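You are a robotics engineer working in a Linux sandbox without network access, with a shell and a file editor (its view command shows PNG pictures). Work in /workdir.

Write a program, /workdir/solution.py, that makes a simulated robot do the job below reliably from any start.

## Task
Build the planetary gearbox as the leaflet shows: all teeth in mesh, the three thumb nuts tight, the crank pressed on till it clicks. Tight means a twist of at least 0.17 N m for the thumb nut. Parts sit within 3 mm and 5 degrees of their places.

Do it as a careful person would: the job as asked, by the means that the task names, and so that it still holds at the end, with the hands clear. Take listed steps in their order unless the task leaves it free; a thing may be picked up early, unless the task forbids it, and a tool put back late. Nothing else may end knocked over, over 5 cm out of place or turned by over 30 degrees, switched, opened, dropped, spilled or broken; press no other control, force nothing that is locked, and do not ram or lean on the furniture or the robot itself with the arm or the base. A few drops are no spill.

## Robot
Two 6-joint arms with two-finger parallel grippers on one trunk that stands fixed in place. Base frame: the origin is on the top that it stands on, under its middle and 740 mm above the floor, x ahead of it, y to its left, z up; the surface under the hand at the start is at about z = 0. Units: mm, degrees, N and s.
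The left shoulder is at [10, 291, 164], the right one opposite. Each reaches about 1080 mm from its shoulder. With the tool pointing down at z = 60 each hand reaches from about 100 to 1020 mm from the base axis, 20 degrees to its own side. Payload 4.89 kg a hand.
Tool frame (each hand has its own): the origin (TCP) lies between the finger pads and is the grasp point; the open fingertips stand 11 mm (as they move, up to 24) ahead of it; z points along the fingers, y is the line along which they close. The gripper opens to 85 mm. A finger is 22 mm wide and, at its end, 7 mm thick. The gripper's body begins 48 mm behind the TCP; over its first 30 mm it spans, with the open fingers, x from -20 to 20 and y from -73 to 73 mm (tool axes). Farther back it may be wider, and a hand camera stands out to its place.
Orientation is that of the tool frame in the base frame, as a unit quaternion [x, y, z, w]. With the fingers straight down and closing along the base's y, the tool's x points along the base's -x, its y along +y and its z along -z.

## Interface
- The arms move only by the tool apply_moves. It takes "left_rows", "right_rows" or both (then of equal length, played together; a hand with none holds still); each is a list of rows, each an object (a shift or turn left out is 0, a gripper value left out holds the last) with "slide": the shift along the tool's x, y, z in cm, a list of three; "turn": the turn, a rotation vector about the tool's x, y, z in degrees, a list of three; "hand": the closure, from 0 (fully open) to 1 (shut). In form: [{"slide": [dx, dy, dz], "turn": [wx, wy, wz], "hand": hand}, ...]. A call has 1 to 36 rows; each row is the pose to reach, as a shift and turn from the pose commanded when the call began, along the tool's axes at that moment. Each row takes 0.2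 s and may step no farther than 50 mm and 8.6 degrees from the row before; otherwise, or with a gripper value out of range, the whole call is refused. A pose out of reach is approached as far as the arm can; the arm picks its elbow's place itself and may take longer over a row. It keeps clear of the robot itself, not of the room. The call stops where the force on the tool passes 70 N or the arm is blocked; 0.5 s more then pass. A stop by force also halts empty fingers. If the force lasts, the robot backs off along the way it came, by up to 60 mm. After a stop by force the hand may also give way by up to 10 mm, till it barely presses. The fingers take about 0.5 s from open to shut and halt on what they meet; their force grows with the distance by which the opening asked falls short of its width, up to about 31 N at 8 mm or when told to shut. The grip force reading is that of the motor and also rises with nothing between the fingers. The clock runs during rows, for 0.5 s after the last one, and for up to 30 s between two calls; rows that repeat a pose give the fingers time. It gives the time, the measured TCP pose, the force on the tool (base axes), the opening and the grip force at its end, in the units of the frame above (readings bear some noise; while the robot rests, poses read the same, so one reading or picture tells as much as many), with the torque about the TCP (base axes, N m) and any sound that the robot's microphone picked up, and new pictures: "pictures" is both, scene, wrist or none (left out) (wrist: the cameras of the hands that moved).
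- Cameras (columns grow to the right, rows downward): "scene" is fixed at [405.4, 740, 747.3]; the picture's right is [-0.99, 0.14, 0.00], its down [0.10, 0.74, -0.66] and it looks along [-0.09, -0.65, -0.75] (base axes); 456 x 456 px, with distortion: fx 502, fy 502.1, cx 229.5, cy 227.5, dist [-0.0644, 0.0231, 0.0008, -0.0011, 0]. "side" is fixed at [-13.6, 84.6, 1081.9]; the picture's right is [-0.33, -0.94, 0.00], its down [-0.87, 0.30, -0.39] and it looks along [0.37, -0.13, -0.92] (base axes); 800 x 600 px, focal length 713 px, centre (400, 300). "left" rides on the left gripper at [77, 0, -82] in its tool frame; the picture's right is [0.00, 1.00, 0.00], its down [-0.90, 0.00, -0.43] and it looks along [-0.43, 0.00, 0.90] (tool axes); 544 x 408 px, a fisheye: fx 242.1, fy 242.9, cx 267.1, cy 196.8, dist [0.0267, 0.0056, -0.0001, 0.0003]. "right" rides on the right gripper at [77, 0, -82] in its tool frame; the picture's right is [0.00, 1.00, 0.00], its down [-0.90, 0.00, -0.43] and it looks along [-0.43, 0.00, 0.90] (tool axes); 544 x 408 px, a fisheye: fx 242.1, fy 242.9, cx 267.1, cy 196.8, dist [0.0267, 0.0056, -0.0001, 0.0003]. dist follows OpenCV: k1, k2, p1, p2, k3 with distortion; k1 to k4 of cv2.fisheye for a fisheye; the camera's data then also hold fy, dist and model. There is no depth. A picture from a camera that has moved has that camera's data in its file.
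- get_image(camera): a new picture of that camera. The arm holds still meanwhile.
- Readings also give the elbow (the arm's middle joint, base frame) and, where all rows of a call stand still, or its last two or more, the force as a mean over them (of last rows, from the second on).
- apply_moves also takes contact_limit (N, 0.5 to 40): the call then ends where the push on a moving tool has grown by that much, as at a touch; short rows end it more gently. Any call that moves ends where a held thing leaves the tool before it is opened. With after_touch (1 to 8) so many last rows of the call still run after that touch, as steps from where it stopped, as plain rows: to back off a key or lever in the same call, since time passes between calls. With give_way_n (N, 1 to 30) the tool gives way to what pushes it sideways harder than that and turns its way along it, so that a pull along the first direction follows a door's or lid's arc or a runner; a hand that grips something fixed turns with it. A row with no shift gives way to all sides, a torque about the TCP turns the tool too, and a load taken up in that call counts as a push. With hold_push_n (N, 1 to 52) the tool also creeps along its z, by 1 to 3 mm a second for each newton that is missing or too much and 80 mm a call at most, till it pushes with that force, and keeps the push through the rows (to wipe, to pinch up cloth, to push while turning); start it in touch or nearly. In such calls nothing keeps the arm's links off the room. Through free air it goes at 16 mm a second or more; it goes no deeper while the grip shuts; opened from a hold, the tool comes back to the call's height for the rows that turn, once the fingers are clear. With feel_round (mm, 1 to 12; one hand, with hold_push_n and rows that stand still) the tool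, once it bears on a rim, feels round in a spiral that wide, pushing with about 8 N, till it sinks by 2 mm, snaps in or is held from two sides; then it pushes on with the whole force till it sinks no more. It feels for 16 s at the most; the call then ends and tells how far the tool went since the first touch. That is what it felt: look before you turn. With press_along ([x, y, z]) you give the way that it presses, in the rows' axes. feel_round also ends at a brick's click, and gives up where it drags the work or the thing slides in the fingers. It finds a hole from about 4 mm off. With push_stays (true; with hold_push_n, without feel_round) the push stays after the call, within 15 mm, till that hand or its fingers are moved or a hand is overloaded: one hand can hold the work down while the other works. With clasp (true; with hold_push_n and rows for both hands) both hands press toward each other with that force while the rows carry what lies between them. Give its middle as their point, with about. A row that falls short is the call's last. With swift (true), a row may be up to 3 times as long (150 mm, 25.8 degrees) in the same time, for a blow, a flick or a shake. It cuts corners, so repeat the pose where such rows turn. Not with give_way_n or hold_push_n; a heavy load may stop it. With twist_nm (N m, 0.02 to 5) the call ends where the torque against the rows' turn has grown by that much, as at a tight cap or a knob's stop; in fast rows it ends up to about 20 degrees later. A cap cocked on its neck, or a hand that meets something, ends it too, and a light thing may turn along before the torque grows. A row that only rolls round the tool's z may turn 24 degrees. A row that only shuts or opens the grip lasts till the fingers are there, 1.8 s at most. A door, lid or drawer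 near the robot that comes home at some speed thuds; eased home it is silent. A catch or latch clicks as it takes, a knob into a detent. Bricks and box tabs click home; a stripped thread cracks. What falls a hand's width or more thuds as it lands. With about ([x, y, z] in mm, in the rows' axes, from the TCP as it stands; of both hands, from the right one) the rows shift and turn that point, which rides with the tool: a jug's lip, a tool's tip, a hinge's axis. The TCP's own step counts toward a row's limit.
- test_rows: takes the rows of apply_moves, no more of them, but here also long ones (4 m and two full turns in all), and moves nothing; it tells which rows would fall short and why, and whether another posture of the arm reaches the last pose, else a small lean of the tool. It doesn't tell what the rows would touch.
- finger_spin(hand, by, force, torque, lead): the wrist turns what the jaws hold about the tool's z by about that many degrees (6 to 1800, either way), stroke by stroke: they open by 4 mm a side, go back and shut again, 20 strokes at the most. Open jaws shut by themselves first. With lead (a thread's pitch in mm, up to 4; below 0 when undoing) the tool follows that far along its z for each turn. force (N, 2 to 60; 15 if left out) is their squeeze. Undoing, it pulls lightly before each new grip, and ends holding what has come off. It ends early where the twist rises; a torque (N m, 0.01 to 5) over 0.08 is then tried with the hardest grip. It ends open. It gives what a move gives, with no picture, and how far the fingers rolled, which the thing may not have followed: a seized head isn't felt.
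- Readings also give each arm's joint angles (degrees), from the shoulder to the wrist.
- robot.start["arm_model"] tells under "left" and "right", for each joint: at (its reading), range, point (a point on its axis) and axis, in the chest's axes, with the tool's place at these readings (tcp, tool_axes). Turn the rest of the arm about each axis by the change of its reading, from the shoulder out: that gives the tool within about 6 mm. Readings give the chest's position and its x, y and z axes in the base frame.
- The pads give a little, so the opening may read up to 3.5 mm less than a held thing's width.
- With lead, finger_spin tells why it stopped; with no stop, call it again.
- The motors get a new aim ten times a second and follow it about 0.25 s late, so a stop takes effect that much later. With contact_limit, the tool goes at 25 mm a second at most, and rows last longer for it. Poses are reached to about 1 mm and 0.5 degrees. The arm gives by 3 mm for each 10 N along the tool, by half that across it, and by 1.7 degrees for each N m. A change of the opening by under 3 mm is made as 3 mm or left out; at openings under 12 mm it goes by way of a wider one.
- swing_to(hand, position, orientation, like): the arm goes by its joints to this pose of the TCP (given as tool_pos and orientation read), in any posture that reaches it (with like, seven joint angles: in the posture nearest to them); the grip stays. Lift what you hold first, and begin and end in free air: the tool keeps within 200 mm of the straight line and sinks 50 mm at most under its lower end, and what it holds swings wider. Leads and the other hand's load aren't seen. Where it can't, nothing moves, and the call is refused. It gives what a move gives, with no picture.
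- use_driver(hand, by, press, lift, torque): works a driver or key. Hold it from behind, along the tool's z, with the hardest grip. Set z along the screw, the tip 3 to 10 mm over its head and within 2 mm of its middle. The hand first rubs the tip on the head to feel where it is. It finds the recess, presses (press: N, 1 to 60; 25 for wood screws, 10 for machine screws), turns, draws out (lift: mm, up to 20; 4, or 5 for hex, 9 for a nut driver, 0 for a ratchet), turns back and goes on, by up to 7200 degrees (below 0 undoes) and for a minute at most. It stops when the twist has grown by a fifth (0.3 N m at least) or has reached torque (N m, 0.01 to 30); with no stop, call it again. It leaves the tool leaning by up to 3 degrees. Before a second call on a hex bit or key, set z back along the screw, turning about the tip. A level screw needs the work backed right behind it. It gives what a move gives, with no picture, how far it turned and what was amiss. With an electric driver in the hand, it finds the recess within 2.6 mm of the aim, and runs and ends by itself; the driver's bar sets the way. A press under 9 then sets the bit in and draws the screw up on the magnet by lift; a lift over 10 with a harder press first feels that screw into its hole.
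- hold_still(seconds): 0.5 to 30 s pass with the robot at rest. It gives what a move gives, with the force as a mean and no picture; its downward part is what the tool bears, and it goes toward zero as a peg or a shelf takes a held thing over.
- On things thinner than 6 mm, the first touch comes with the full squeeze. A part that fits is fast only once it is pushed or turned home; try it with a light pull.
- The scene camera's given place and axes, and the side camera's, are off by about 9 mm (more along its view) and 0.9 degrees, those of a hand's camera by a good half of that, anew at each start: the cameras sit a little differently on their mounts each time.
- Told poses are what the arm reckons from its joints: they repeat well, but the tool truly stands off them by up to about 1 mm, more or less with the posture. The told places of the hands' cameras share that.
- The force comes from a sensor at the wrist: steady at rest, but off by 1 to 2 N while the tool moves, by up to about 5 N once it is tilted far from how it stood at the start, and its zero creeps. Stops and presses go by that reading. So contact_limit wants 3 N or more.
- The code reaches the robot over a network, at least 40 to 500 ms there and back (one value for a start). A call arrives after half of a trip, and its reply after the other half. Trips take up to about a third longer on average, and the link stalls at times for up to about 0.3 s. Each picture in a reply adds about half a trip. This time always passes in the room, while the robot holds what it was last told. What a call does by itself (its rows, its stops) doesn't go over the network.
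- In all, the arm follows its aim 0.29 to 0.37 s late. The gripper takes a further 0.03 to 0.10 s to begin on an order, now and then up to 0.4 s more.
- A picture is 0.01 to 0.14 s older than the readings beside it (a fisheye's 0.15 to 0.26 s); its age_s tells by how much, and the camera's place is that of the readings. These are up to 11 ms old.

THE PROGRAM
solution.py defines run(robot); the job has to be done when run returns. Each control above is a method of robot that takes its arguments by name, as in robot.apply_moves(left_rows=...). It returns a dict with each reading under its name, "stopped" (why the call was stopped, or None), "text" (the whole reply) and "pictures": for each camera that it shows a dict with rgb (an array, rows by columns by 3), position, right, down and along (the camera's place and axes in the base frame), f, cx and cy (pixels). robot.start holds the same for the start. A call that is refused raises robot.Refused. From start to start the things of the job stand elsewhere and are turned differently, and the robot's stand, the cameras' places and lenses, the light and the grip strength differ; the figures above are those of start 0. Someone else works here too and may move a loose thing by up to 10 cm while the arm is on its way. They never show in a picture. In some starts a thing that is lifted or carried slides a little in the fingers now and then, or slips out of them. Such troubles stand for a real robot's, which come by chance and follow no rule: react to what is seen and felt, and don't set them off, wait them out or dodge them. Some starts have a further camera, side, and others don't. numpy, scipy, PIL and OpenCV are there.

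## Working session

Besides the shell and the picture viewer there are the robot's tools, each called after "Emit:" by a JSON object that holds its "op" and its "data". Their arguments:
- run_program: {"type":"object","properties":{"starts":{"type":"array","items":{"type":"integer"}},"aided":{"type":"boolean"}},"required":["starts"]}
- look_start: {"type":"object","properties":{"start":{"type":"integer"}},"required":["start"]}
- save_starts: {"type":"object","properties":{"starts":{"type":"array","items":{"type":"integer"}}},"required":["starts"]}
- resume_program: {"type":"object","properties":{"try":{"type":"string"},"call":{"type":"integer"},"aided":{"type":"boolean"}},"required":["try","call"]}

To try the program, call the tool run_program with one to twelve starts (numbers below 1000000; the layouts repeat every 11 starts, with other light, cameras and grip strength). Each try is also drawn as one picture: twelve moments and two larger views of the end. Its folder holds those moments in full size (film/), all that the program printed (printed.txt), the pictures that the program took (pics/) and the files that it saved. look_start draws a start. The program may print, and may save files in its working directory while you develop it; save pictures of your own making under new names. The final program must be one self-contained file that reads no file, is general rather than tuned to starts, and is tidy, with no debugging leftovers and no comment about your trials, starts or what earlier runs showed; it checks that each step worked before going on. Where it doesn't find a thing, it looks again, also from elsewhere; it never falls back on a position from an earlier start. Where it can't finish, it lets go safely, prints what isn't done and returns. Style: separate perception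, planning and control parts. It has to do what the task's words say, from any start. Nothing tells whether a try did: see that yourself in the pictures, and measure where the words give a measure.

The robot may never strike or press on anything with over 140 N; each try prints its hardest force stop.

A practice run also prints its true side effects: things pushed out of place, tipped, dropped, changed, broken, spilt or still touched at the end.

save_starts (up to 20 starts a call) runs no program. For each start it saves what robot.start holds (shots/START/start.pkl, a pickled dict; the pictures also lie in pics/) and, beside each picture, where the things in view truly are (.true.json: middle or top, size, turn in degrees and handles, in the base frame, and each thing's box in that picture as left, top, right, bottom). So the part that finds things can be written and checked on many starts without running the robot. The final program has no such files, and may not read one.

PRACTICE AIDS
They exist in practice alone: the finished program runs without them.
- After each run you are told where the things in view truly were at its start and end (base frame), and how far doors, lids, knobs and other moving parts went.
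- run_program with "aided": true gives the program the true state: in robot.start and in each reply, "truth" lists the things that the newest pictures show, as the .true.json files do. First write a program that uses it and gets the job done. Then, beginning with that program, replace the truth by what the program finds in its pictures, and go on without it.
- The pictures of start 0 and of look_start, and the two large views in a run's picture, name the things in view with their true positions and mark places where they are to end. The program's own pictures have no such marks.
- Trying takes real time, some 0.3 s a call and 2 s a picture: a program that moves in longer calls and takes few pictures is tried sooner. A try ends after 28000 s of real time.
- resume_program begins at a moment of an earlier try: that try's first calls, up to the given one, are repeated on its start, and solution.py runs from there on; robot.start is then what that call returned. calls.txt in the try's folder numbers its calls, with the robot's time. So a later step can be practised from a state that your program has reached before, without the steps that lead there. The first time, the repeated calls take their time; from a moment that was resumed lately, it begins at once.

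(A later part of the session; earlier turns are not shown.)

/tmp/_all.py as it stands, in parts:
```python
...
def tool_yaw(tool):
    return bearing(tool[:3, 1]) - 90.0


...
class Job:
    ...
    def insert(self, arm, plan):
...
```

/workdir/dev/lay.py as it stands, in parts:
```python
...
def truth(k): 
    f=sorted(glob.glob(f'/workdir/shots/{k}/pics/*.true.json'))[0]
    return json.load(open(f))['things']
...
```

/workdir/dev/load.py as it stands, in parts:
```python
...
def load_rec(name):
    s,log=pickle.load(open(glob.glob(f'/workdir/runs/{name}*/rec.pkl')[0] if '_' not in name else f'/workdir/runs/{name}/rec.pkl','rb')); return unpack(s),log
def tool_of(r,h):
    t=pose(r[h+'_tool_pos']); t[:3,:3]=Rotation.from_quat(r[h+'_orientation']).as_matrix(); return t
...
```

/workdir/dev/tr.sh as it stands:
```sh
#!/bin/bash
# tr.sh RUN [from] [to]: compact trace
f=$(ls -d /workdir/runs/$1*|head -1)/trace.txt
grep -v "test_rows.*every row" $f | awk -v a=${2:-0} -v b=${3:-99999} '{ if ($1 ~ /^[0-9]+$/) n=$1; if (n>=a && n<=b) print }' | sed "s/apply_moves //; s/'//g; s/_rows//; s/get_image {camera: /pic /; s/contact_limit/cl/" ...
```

```bash
cd /workdir && for d in runs/007_*; do echo $d $(stat -c '%y' $d/solution.py | cut -c12-19) $(stat -c '%y' $d/printed.txt | cut -c12-19) $(stat -c '%y' $d/film.png | cut -c12-19) $(tail -1 $d/printed.txt); done; nproc; free -g; df -h /workdir | tail -1; du -sh runs/010_start0 runs/010_start0/*.pkl | head -3; cat /tmp/t4.py /tmp/t6.py; cat dev/lay.py
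```

```text
runs/007_start0 15:44:27 15:46:00 00:00:00 calls 528 real 92 cpu 11
runs/007_start1 15:44:12 15:44:35 00:00:00 calls 28 real 21 cpu 2
runs/007_start10 15:44:27 15:44:47 00:00:00 calls 28 real 19 cpu 2
runs/007_start2 15:43:58 15:44:21 00:00:00 calls 28 real 22 cpu 2
runs/007_start3 15:43:58 15:44:25 00:00:00 calls 28 real 25 cpu 2
runs/007_start4 15:44:11 15:44:34 00:00:00 calls 28 real 21 cpu 2
runs/007_start5 15:44:12 15:44:36 00:00:00 calls 28 real 22 cpu 2
runs/007_start6 15:43:56 15:44:21 00:00:00 calls 28 real 23 cpu 2
runs/007_start7 15:44:24 15:44:44 00:00:00 calls 28 real 19 cpu 2
runs/007_start8 15:44:09 15:44:31 00:00:00 calls 28 real 21 cpu 2
runs/007_start9 15:43:58 15:44:24 00:00:00 calls 28 real 24 cpu 2
2
               total        used        free      shared  buff/cache   available
Mem:               3           0           3           0           0           3
Swap:              0           0           0
/dev/vda        252G  2.0G   80G   3% /
79M	runs/010_start0
import sys; sys.path.insert(0,'/workdir/dev')
from load import *
import load
from lay import truth
K={k.name:k for k in LOOSE_KINDS}
load.note=lambda *a:None
for k in map(int,sys.argv[1:]):
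    s=pickle.load(open(f'/workdir/shots/{k}/start.pkl','rb'))
    job=Job.__new__(Job); job.held=job.load=None; job.arms={}
    for h in HANDS:
        a=job.arms[h]=Arm.__new__(Arm); a.hand=h; a.chain=Chain(s['arm_model'][h],np.array(s['chest position'])); a.aim=job.parking(a); a.opening=85; a.joints=a.chain.joints(a.aim)
    lf,base,parts=pickle.load(open(f'/tmp/scene{k}.pkl','rb'))
    sc=job.scene=Scene(np.eye(4)); sc.leaflet=lf; sc.base=base; sc.parts=[Thing(K[n],at_height(p,0) if tilt_of(p)<10 else p if n=='crank' else upright(*p[:2,3])) for n,p in parts]
    out=[]
    for kind in STEPS:
        part=min(sc.loose(kind), key=lambda part: flat_distance(part.centre, sc.base[:3, 3]))
        for _ in range(4):
            t0=time.time()
            try: p=job.plan(part)
            except Setback as e: out.append(f'{kind.name} NOPLAN {part.centre.round()}'); p=Plan('left',None,seats(kind,sc)[0],True); part.pose=p.goal; part.mounted=True; break
            arm=job.arms[p.hand]; pick=part.pose@p.grip.tool; room=job.room(arm,None,True); dt=time.time()-t0
            vp=next(room.viewpoints(part.centre,tool_yaw(pick),165,p.grip.opening),None)
            hov=shifted(pick,HOVER*UP); flags=''
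            if vp is None: flags+=' NOVIEW'
            else:
                if next(room.routes(arm.aim,vp,p.grip.opening),None) is None: flags+=' NOROUTE1'
                if next(room.routes(vp,hov,p.grip.opening),None) is None: flags+=' NOROUTE2'
            L=Thing(kind,inverse(p.grip.tool)); room=job.room(arm,part,True)
            if next(room.routes(hov,shifted(p.goal@p.grip.tool,(82-p.goal[2,3] if p.mounts else 45)*UP),p.grip.width,L),None) is None: flags+=' NOROUTE3'
            out.append(f"{kind.name[:4]}:{p.hand[0]}"+('' if p.mounts else f"(move {180-tilt_of(pick):.0f}>{180-tilt_of(p.goal@p.grip.tool):.0f} {flat_distance(part.centre,p.goal[:3,3]):.0f}mm {dt:.1f}s)")+flags)
            part.pose=p.goal
            if p.mounts: part.mounted=True; break
    print(k,' '.join(out),flush=True)
import sys; sys.path.insert(0,'/workdir/dev')
from load import *
import load
K={k.name:k for k in LOOSE_KINDS}
def setup(k):
    s=pickle.load(open(f'/workdir/shots/{k}/start.pkl','rb'))
    job=Job.__new__(Job); job.held=job.load=None; job.arms={}
    for h in HANDS:
        a=job.arms[h]=Arm.__new__(Arm); a.hand=h; a.chain=Chain(s['arm_model'][h],np.array(s['chest position'])); a.aim=job.parking(a); a.opening=85; a.joints=a.chain.joints(a.aim)
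    lf,base,parts=pickle.load(open(f'/tmp/scene{k}.pkl','rb'))
    sc=job.scene=Scene(np.eye(4)); sc.leaflet=lf; sc.base=base; sc.parts=[Thing(K[n],at_height(p,0) if tilt_of(p)<10 else p if n=='crank' else upright(*p[:2,3])) for n,p in parts]
    return job
if __name__=='__main__':
  for k in range(11):
    job=setup(k); sc=job.scene
    part=sc.loose(CRANK)[0]; sc.parts=[part]
    rooms={h:job.room(a,part,True) for h,a in job.arms.items()}
    print(k,part.centre.round(),'knob dir',round(bearing(part.pose[:3,2])),'up',part.pose[2,:3].round(2))
    way=part.pose
    for name,w in (('flip',np.eye(4)),('lying',way)):
        G=list(moving_grips(part,w))
        print('   ',name,len(G),{h:[int(round(np.degrees(np.arcsin(-(part.pose@g.tool)[2,0])))) for g in G if strain(r.chain,part.pose@g.tool)<np.inf and r.allows(part.pose@g.tool,g.opening)] for h,r in rooms.items()})
  for g in moving_grips(part,np.eye(4)): print(g.cost, round(np.degrees(np.arcsin(-(part.pose@g.tool)[2,0]))), round(np.degrees(np.arcsin(-g.tool[2,0]))), inverse(g.tool)[:3,3], transform(inverse(g.tool),(37.8,0,26)), fingertip_reach(14))
import json,glob,numpy as np,pickle
def truth(k): 
    f=sorted(glob.glob(f'/workdir/shots/{k}/pics/*.true.json'))[0]
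    return json.load(open(f))['things']
if __name__=='__main__':
  import cv2
  ims=[]
  for k in range(11):
    im=np.full((340,560,3),255,np.uint8)
    def px(x,y): return int(280-y*.45),int(325-x*.45)
    for s in (1,-1):
        cv2.circle(im,px(60,420*s),int(75*.45),(0,0,0),1); cv2.circle(im,px(60,420*s),int(258*.45),(200,200,200),1)
    cv2.circle(im,px(0,0),20,(0,0,0),1)
    s=pickle.load(open(f'shots/{k}/start.pkl','rb'))
    for h in('left','right'): cv2.drawMarker(im,px(*s[h+'_tool_pos'][:2]),(255,0,255),0,8)
    col={'gearbox base':(40,40,40),'ring gear':(128,128,0),'planet carrier':(160,40,110),'planet gear':(0,120,255),'sun gear':(0,220,220),'spacer':(0,0,0),'bearing bridge':(170,170,170),'thumb nut':(0,130,170),'crank':(0,0,255)}
    for t in truth(k):
        c=t['centre']
        if 'leaf' in t['name']:
            cv2.polylines(im,[np.array([px(*p) for p in cv2.boxPoints(((c[0],c[1]),(420,193),t['yaw']))])],True,(0,150,0),1)
        else: cv2.circle(im,px(*c[:2]),int(max(t['size'][:2])*.45/2),col[t['name']],2 if t['size'][0]>70 else -1)
    cv2.putText(im,str(k),(5,20),0,.7,(0,0,0),2); cv2.rectangle(im,(0,0),(559,339),(0,0,0),1)
    ims.append(im)
  ims.append(ims[0]*0)
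  cv2.imwrite('dev/v/lay.png',np.vstack([np.hstack(ims[i:i+3]) for i in range(0,12,3)]))
```

View /workdir/runs/019_start0/film.png

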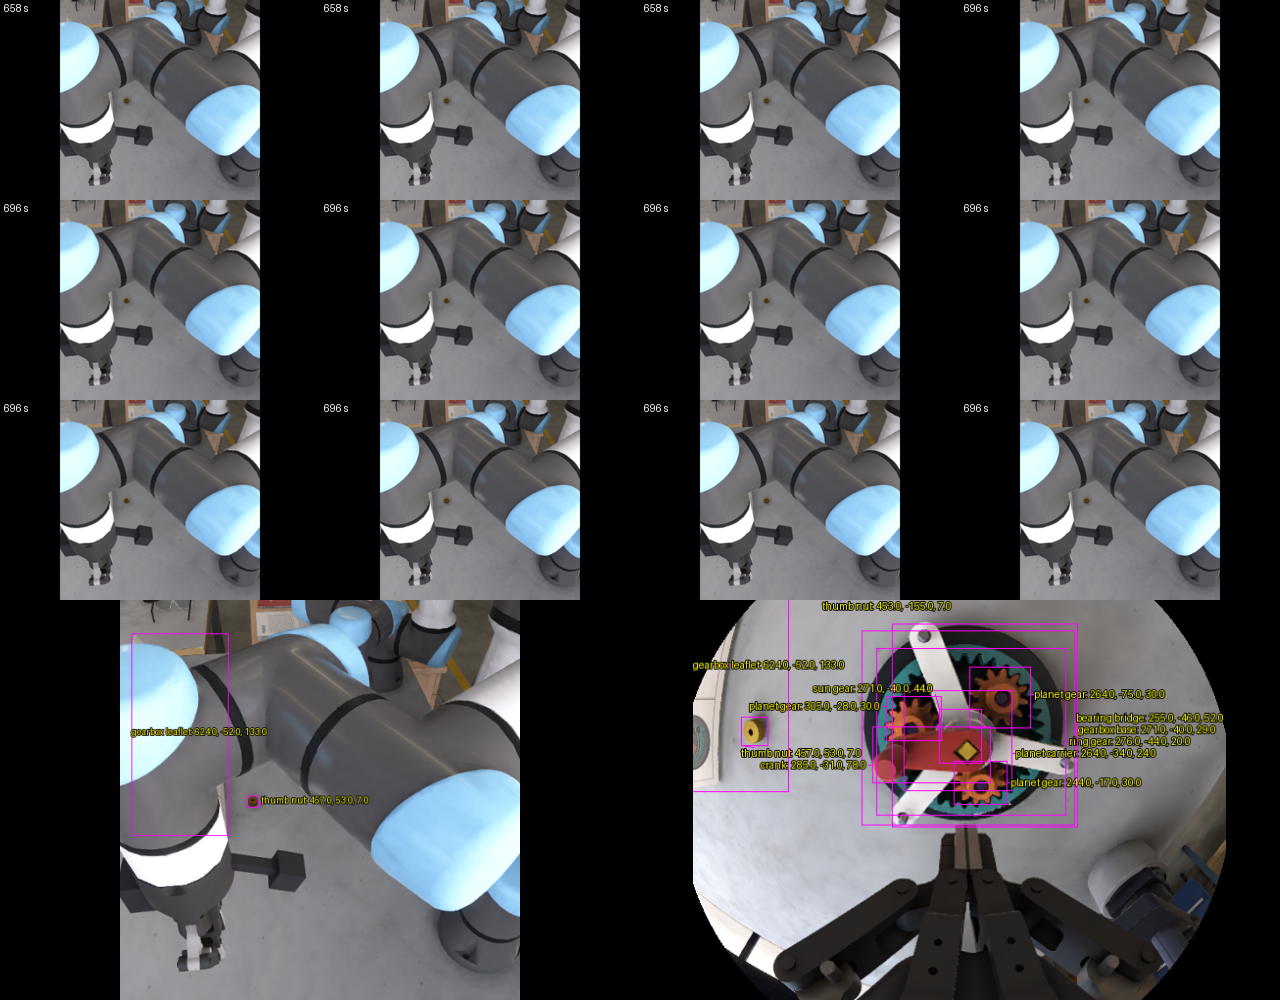

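```bash
cd /workdir && python - <<'E'
import sys; sys.path.insert(0,'dev')
from load import *
from lay import truth
for k in range(11):
    T=truth(k); b=[t for t in T if t['name']=='gearbox base']; l=[t for t in T if 'leaf' in t['name']]
    print(k,[(t['centre'],t['yaw']) for t in b],[(t['centre'][:2],t['yaw']) for t in l])
for run in ('012','013','014','015'):
    s,log=load_rec(run); last=s
    for n,kw,r in log:
        if n=='finger_spin': print(run,kw,'q6',last['left_joint angles'][6],'->',r['left_joint angles'][6],r.get('fingers rolled'),[k for k in r if not k.startswith(('left','right','chest'))])
        if 'left_joint angles' in r and n!='test_rows': last=r
E
cat runs/019_start0/printed.txt | tail -5; ls /tmp/scene*.pkl | wc -l; cat /tmp/t3.py
```

```text
0 [([270.0, -40.0, 29.0], -129.0)] [([624.0, -52.0], -86.0)]
1 [([297.0, 93.0, 29.0], -81.0)] [([634.0, 70.0], -90.0)]
2 [([286.0, 29.0, 29.0], 96.0)] [([594.0, -2.0], -90.0)]
3 [([315.0, -33.0, 29.0], -89.0)] [([614.0, -36.0], -90.0)]
4 [([207.0, -31.0, 29.0], 177.0)] [([571.0, 73.0], -93.0)]
5 [([386.0, -71.0, 29.0], 122.0)] [([634.0, 70.0], -90.0)]
6 [([276.0, 0.0, 29.0], -79.0)] [([616.0, 10.0], -83.0)]
7 [([225.0, -78.0, 29.0], 25.0)] [([640.0, -109.0], -90.0)]
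8 [([187.0, 119.0, 29.0], -88.0)] [([629.0, 43.0], -91.0)]
9 [([278.0, -46.0, 29.0], 165.0)] [([611.0, -48.0], -95.0)]
10 [([245.0, -60.0, 29.0], 0.0)] [([634.0, -30.0], -90.0)]
012 {'hand': 'left', 'by': 900, 'lead': 1.0, 'force': 15, 'torque': 0.25} q6 -137.2 -> 14.0 731.0 ['stopped', 'text', 'clock', 'fingers rolled', 'strokes', 'pictures']
012 {'hand': 'left', 'by': 900, 'lead': 1.0, 'force': 15, 'torque': 0.25} q6 14.0 -> 9.9 1.0 ['stopped', 'text', 'clock', 'fingers rolled', 'strokes', 'pictures']
014 {'hand': 'left', 'by': 900, 'lead': 1.0, 'force': 15, 'torque': 0.25} q6 -137.2 -> 14.0 731.0 ['stopped', 'text', 'clock', 'fingers rolled', 'strokes', 'pictures']
015 {'hand': 'left', 'by': 120, 'lead': 1.0, 'force': 40, 'torque': 0.4} q6 127.8 -> 8.8 120.0 ['stopped', 'text', 'clock', 'fingers rolled', 'strokes', 'truth', 'pictures']
calls 11 real 28 cpu 1
11
import sys; sys.path.insert(0,'/workdir/dev')
from load import *
from lay import truth
for k in LOOSE_KINDS:
    t0=time.time(); w=fallen_poses(k); print(k.name,[(x[2,:3].round(2).tolist(),round(x[2,3],1)) for x in w],round(time.time()-t0,2),len(k.solid.sparse))
for k in range(11):
    V,M=rec_views(f'007_start{k}'); vs=[v for h,v in V.values()]; t0=time.time()
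    sc=Scene(locate_leaflet(vs).pose)
    g=sc.find(BASE,vs); T=truth(k)
    sc.base=upright(*T[0]['centre'][:2],0,T[0]['yaw'])
    note=lambda *a:None
    import load; load.note=note
    sc.update(vs)
    print(k,len(g),len(sc.parts),round(time.time()-t0,1),[(p.kind.name[:7],round(tilt_of(p.pose))) for p in sc.parts if tilt_of(p.pose)>3],[ (p.kind.name,round(d)) for p in sc.parts for d in [min(flat_distance(p.centre,t['centre']) for t in T if t['name']==p.kind.name)] if d>10 and p.kind is not BRIDGE])
    pickle.dump((sc.leaflet,sc.base,[(p.kind.name,p.pose) for p in sc.parts]),open(f'/tmp/scene{k}.pkl','wb'))
```

```bash
cd /workdir && W=200 dev/tr.sh 015 | grep -v "pic " | cut -c1-190 | sed -n 1,60p; W=300 dev/tr.sh 018 | head -12;  W=300 dev/tr.sh 019 | head -14
```

```text
   # tool -29.0 base [-130.0] nut [(78.0, 56.0)] 581
2 {left: 7} t=813.4 p=[281.7, 31.6, 76.7] F=[-0.3, -0.7, 0.3] M=[0.1, -0.06, 0.01] w=35.2 g=0.1  left hand out of reach, approached as far as the arm can: row 7 (row 7: joint 6 at its end (1
3 {left: 1} t=814.5 p=[281.5, 31.8, 76.7] F=[-1.0, 1.0, 1.3] M=[0.06, 0.15, 0.09] w=24.0 g=31.1  
   # tool -227.3 base [-130.0] nut [(78.0, 56.0)] 584
5 {left: 12, twist_nm: 0.1} t=815.7 p=[281.7, 31.7, 76.7] F=[0.0, -1.2, 0.1] M=[0.17, -0.09, -0.19] w=24.0 g=30.7 STOP row 2 (left hand): the torque grew by the amount asked; the commanded p
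   # tool -228.4 base [-130.0] nut [(78.0, 56.0)] 587
7 {left: 1} t=817.0 p=[281.7, 31.7, 76.6] F=[-0.4, -0.7, -0.1] M=[0.11, -0.08, 0.01] w=30.8 g=0.1  
8 {left: 1} t=818.1 p=[281.5, 31.9, 76.7] F=[-1.6, -0.7, -0.1] M=[0.05, -0.11, 0.0] w=24.0 g=31.1  
   # tool -227.6 base [-130.0] nut [(79.0, 56.0)] 590
10 {left: 12, twist_nm: 0.15} t=821.8 p=[281.6, 31.7, 76.6] F=[-0.1, -0.6, 0.9] M=[0.08, -0.06, -0.15] w=22.8 g=30.9 STOP row 11 (left hand): the torque grew by the amount asked; the command
   # tool -245.9 base [-130.0] nut [(78.0, 56.0)] 597
12 {left: 1} t=823.1 p=[281.6, 31.7, 76.6] F=[-0.1, -1.0, 0.7] M=[0.15, -0.04, 0.03] w=31.2 g=0.1  
13 {left: 1} t=824.3 p=[281.6, 31.8, 76.6] F=[-0.2, -1.2, 1.0] M=[0.18, -0.17, 0.0] w=22.8 g=31.1  
   # tool -245.4 base [-130.0] nut [(78.0, 56.0)] 601
15 {left: 12, twist_nm: 0.2} t=825.5 p=[281.6, 31.7, 76.6] F=[0.3, -0.2, 1.2] M=[0.05, 0.0, -0.13] w=22.8 g=30.9 STOP row 3 (left hand): the torque grew by the amount asked; the commanded po
   # tool -246.3 base [-130.0] nut [(78.0, 56.0)] 603
17 {left: 1} t=826.8 p=[281.6, 31.8, 76.5] F=[0.1, -0.5, 0.3] M=[0.07, -0.01, 0.03] w=31.2 g=0.0  
18 {left: 1} t=828.0 p=[281.5, 31.9, 76.6] F=[-0.5, 0.8, 1.3] M=[0.05, 0.1, 0.07] w=22.8 g=31.0  
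   # tool -246.1 base [-130.0] nut [(79.0, 56.0)] 607
20 {left: 12, twist_nm: 0.25} t=829.3 p=[281.7, 31.8, 76.6] F=[0.7, -0.5, 0.5] M=[0.09, -0.04, -0.13] w=22.8 g=30.9 STOP row 3 (left hand): the torque grew by the amount asked; the commanded
   # tool -247.3 base [-130.0] nut [(78.0, 56.0)] 610
22 {left: 1} t=830.6 p=[281.7, 31.8, 76.6] F=[-0.2, -0.6, 0.6] M=[0.08, -0.06, 0.0] w=31.2 g=0.0  
23 {left: 1} t=831.7 p=[281.7, 32.0, 76.7] F=[0.2, -0.1, 0.2] M=[0.17, -0.14, 0.0] w=22.8 g=31.4  
   # tool -247.2 base [-130.0] nut [(78.0, 56.0)] 614
25 {left: 12, twist_nm: 0.3} t=833.0 p=[281.9, 31.9, 76.7] F=[0.8, -0.2, 0.0] M=[0.02, -0.04, -0.11] w=22.8 g=30.6 STOP row 3 (left hand): the torque grew by the amount asked; the commanded 
   # tool -248.0 base [-130.0] nut [(78.0, 56.0)] 617
27 {left: 1} t=834.2 p=[281.9, 31.9, 76.6] F=[0.1, -0.2, -0.1] M=[0.02, -0.02, 0.01] w=31.2 g=0.1  
28 {left: 1} t=835.4 p=[281.8, 32.1, 76.7] F=[-1.2, 0.5, 0.9] M=[0.1, -0.08, 0.06] w=22.8 g=31.0  
   # tool -248.0 base [-130.0] nut [(78.0, 56.0)] 621
30 {left: 12, twist_nm: 0.35} t=836.9 p=[282.2, 32.0, 76.7] F=[0.0, -1.1, 0.8] M=[0.14, -0.11, 0.0] w=23.2 g=30.9 STOP row 3 (left hand): the torque grew by the amount asked; the commanded p
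   # tool -251.2 base [-131.0] nut [(76.0, 56.0)] 625
32 {left: 1} t=838.2 p=[282.2, 32.0, 76.6] F=[-0.6, -1.0, 1.0] M=[0.13, -0.09, 0.02] w=31.2 g=0.0  
33 {left: 1} t=839.3 p=[282.2, 32.1, 76.8] F=[-1.2, 0.7, 2.2] M=[0.07, -0.21, 0.07] w=23.2 g=31.3  
   # tool -251.0 base [-131.0] nut [(76.0, 56.0)] 629
35 {left: 12, twist_nm: 0.45} t=843.0 p=[282.5, 32.0, 76.7] F=[-0.3, -0.8, 0.6] M=[0.11, -0.06, 0.15] w=23.6 g=30.6  
   # tool 85.4 base [-132.0] nut [(74.0, 56.0)] 637
37 {left: 1} t=844.5 p=[282.5, 32.0, 76.7] F=[-0.2, -0.8, 0.3] M=[0.11, -0.05, 0.02] w=30.8 g=0.1  
38 finger_spin {hand: left, by: 120, lead: 1.0, force: 40, torque: 0.4} t=862.0 p=[283.4, 30.6, 77.1] F=[-0.1, -0.6, 0.2] M=[0.07, -0.02, 0.03] w=36.0 g=0.1  fingers rolled: 120.0 | strokes:
   # tool -33.8 base [-160.0] nut [(43.0, 56.0)] 670
1 {right: 8, hold_push_n: 8} t=662.7 p=[271.1, -40.3, 86.5] F=[-2.8, -0.7, 9.5] M=[-0.07, 0.09, 0.0] w=24.0 g=30.8  
   # 8 60.459999999999994 {stopped: None, clock: 662.7, right_tool_pos: [271.1, -40.3, 86.5], right_orientation: [-0.261, 0.965, 0.004, -0.002], right_contact_force: [-2.8, -0.7, 9.5], right_mean force: [-1.91, -0.62, 4.82], right_wrist_torque: [-0.07, 0.09, 0.0], right_grip_width: 24.0, right_gripp
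2 pic right}  
   # in hand [-1.08  0.23  0.  ] [-0.   -0.    0.19] 1.0 75
   # in hand [-0.2   0.1  -0.99] [ 0.16  1.54 -0.14] 1.0 73
3 {right: 8, hold_push_n: 15} t=665.5 p=[271.1, -40.0, 86.3] F=[-4.0, -3.1, 16.9] M=[-0.08, 0.07, 0.0] w=24.0 g=30.8  
   # 15 60.25999999999999 {stopped: None, clock: 665.5, right_tool_pos: [271.1, -40.0, 86.3], right_orientation: [-0.261, 0.965, 0.003, -0.001], right_contact_force: [-4.0, -3.1, 16.9], right_mean force: [-5.24, -1.8, 14.55], right_wrist_torque: [-0.08, 0.07, 0.0], right_grip_width: 24.0, right_grip
4 pic right}  
   # in hand [-1.05  0.23  0.  ] [ 0.   -0.    0.18] 0.96 71
   # in hand [-0.07  0.07 -1.17] [ 0.36  1.81 -0.1 ] 1.0 73
5 {right: 8, hold_push_n: 22} t=668.2 p=[271.6, -39.5, 85.2] F=[-4.8, -4.1, 20.8] M=[-0.08, 0.03, -0.04] w=24.0 g=30.2  
   # 22 59.16 {stopped: None, clock: 668.2, right_tool_pos: [271.6, -39.5, 85.2], right_orientation: [-0.26, 0.966, 0.004, 0.0], right_contact_force: [-4.8, -4.1, 20.8], right_mean force: [-5.17, -3.87, 20.28], right_wrist_torque: [-0.08, 0.03, -0.04], right_grip_width: 24.0, right_gripper_force: 30
1 {right: 1} t=673.6 p=[271.2, -39.9, 122.5] F=[-0.6, 0.0, -0.7] M=[0.0, -0.1, -0.03] w=0.0 g=25.0  
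2 {right: 27, cl: 4.0} t=678.3 p=[272.2, -40.0, 96.0] F=[0.1, 0.0, 1.0] M=[0.0, 0.0, 0.01] w=0.0 g=24.8 STOP row 20 (right hand): TOUCH 
   # top 71.9
3 {right: 8, hold_push_n: 15} t=680.6 p=[272.3, -39.6, 95.7] F=[-0.1, -3.8, 16.5] M=[-0.11, 0.1, 0.01] w=0.0 g=21.3  
   # 15 71.6 {stopped: None, clock: 680.6, pictures: {}}
4 {right: 8, hold_push_n: 22} t=683.0 p=[272.6, -39.6, 95.6] F=[-3.0, -4.2, 22.2] M=[-0.15, 0.19, 0.0] w=0.0 g=20.9  
   # 22 71.5 {stopped: None, clock: 683.0, pictures: {}}
5 {right: 8, hold_push_n: 28} t=685.3 p=[272.2, -39.8, 94.2] F=[-5.0, -5.5, 27.7] M=[-0.11, 0.15, 0.0] w=0.0 g=21.2  heard: snap
   # 28 70.1 {stopped: None, clock: 685.3, heard: snap, pictures: {}}
6 {right: 8, hold_push_n: 34} t=687.6 p=[272.3, -39.7, 94.2] F=[-6.4, -6.8, 33.2] M=[-0.17, 0.22, 0.01] w=0.0 g=21.2  
   # 34 70.1 {stopped: None, clock: 687.6, pictures: {}}
7 {right: 8, hold_push_n: 42} t=689.9 p=[272.2, -39.5, 94.1] F=[-5.7, -9.3, 43.3] M=[-0.24, 0.21, 0.02] w=0.0 g=21.0  
   # 42 70.0 {stopped: None, clock: 689.9, pictures: {}}
8 {right: 6} t=691.9 p=[271.1, -40.3, 123.7] F=[0.0, -0.3, -0.5] M=[0.02, 0.0, 0.0] w=0.0 g=25.4  
```

```bash
cd /workdir && python - <<'E'
import sys; sys.path.insert(0,'dev')
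from load import *
import re
for run in ('011','012','015'):
    s,log=load_rec(run); last=s
    for n,kw,r in log:
        if n=='finger_spin': print(run,kw,'q6',last['left_joint angles'][6],'->',r['left_joint angles'][6],r.get('fingers rolled'),r['strokes'],'yaw',round(tool_yaw(tool_of(last,'left'))),round(tool_yaw(tool_of(r,'left'))), r['clock']-last['clock'])
        if 'left_joint angles' in r and n!='test_rows': last=r
print(r['text'] if 'text' in r else '')
s,log=load_rec('012'); print(log[0][2]['text'])
E
cat dev/x/nut1.py
```

```text
011 {'hand': 'left', 'by': 360, 'lead': 1.0, 'force': 15} q6 43.2 -> -136.8 360.0 3 yaw 0 -180 19.200000000000045
011 {'hand': 'left', 'by': 360, 'lead': 1.0, 'force': 15} q6 -136.8 -> -136.9 360.0 3 yaw -180 -180 28.199999999999932
011 {'hand': 'left', 'by': 360, 'lead': 1.0, 'force': 15} q6 -136.9 -> -137.1 360.0 3 yaw -180 -180 27.5
011 {'hand': 'left', 'by': 360, 'lead': 1.0, 'force': 15} q6 -137.1 -> -137.2 360.0 3 yaw -180 -180 27.100000000000023
012 {'hand': 'left', 'by': 900, 'lead': 1.0, 'force': 15, 'torque': 0.25} q6 -137.2 -> 14.0 731.0 7 yaw -180 -29 64.5
012 {'hand': 'left', 'by': 900, 'lead': 1.0, 'force': 15, 'torque': 0.25} q6 14.0 -> 9.9 1.0 2 yaw -29 -33 12.5
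015 {'hand': 'left', 'by': 120, 'lead': 1.0, 'force': 40, 'torque': 0.4} q6 127.8 -> 8.8 120.0 3 yaw 85 -34 17.5
taken
clock: 811.1
left_tool_pos: [281.6, 31.2, 76.1]
left_orientation: [0.25, 0.968, -0.002, 0.003]
left_contact_force: [0.1, -0.9, 0.3]
left_mean force: [0.21, -0.82, 0.21]
left_wrist_torque: [0.13, 0.0, 0.01]
left_grip_width: 35.2
left_gripper_force: 0.0
left_joint angles: [42.9, 5.5, 0.0, 127.9, 133.8, 90.0, 14.0]
left_elbow: [85.0, 387.0, 586.9]
right_tool_pos: [480.7, -520.4, 327.9]
right_orientation: [0.001, 1.0, 0.0, 0.002]
right_contact_force: [0.2, 0.3, 0.4]
right_mean force: [0.35, 0.4, 0.19]
right_wrist_torque: [-0.05, 0.01, 0.0]
right_grip_width: 37.6
right_gripper_force: 0.0
right_joint angles: [-31.6, -11.0, 0.0, 102.7, 91.8, 89.9, -31.5]
right_elbow: [-6.1, -371.0, 580.9]
chest position: [-0.2, -0.0, 164.0]
chest axes: [[1.0, 0.0, 0.0], [0.0, 1.0, 0.0], [0.0, 0.0, 1.0]]
fingers rolled: 731.0
strokes: 7
stopped: the twist at the wrist rose to the torque asked for
def run(robot):
    job=restore(robot,'/workdir/runs/010_start0/ck359.pkl'); sc=job.scene
    arm=job.arms['left']
    ring=sc.mounted(RING)[0]; sc.move_base(upright(270.6,-39.8,0,-9.2)); ring.pose=shifted(sc.base,(.4,.3,10))@upright(0,0,0,-0.15)
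    arm.rise(25)
    v=job.look(arm); job.measure_gearbox([v])
    seat=seats(NUT,sc)[0]; seat=upright(*seat[:3,3],yaw_of(arm.aim@job.load.pose)); tool=seat@inverse(job.load.pose)
    arm.travel(line(arm.aim,shifted(tool,12*UP),10))
    arm.feel(shifted(tool,-3*UP),5.0,0.5)
    note('at',arm.tool[2,3]-tool[2,3]+50,(arm.tool-tool)[:3,3], checkpoint(job))
    for i in range(4):
        r=robot.finger_spin(hand='left',by=360,lead=1.0,force=15); arm._read(r); arm.aim=arm.tool
        note('z',arm.tool[2,3]-tool[2,3]+50,'yaw',tool_yaw(arm.tool),(arm.tool-tool)[:3,3])
        v=job.look(arm)
        fit=refine([NUT],v.tool@job.load.pose,[v],(0.2,0.2,3,.01,.01,3),sc.gearbox()); note('nut',show(fit.pose),fit.support,fit.count)
```

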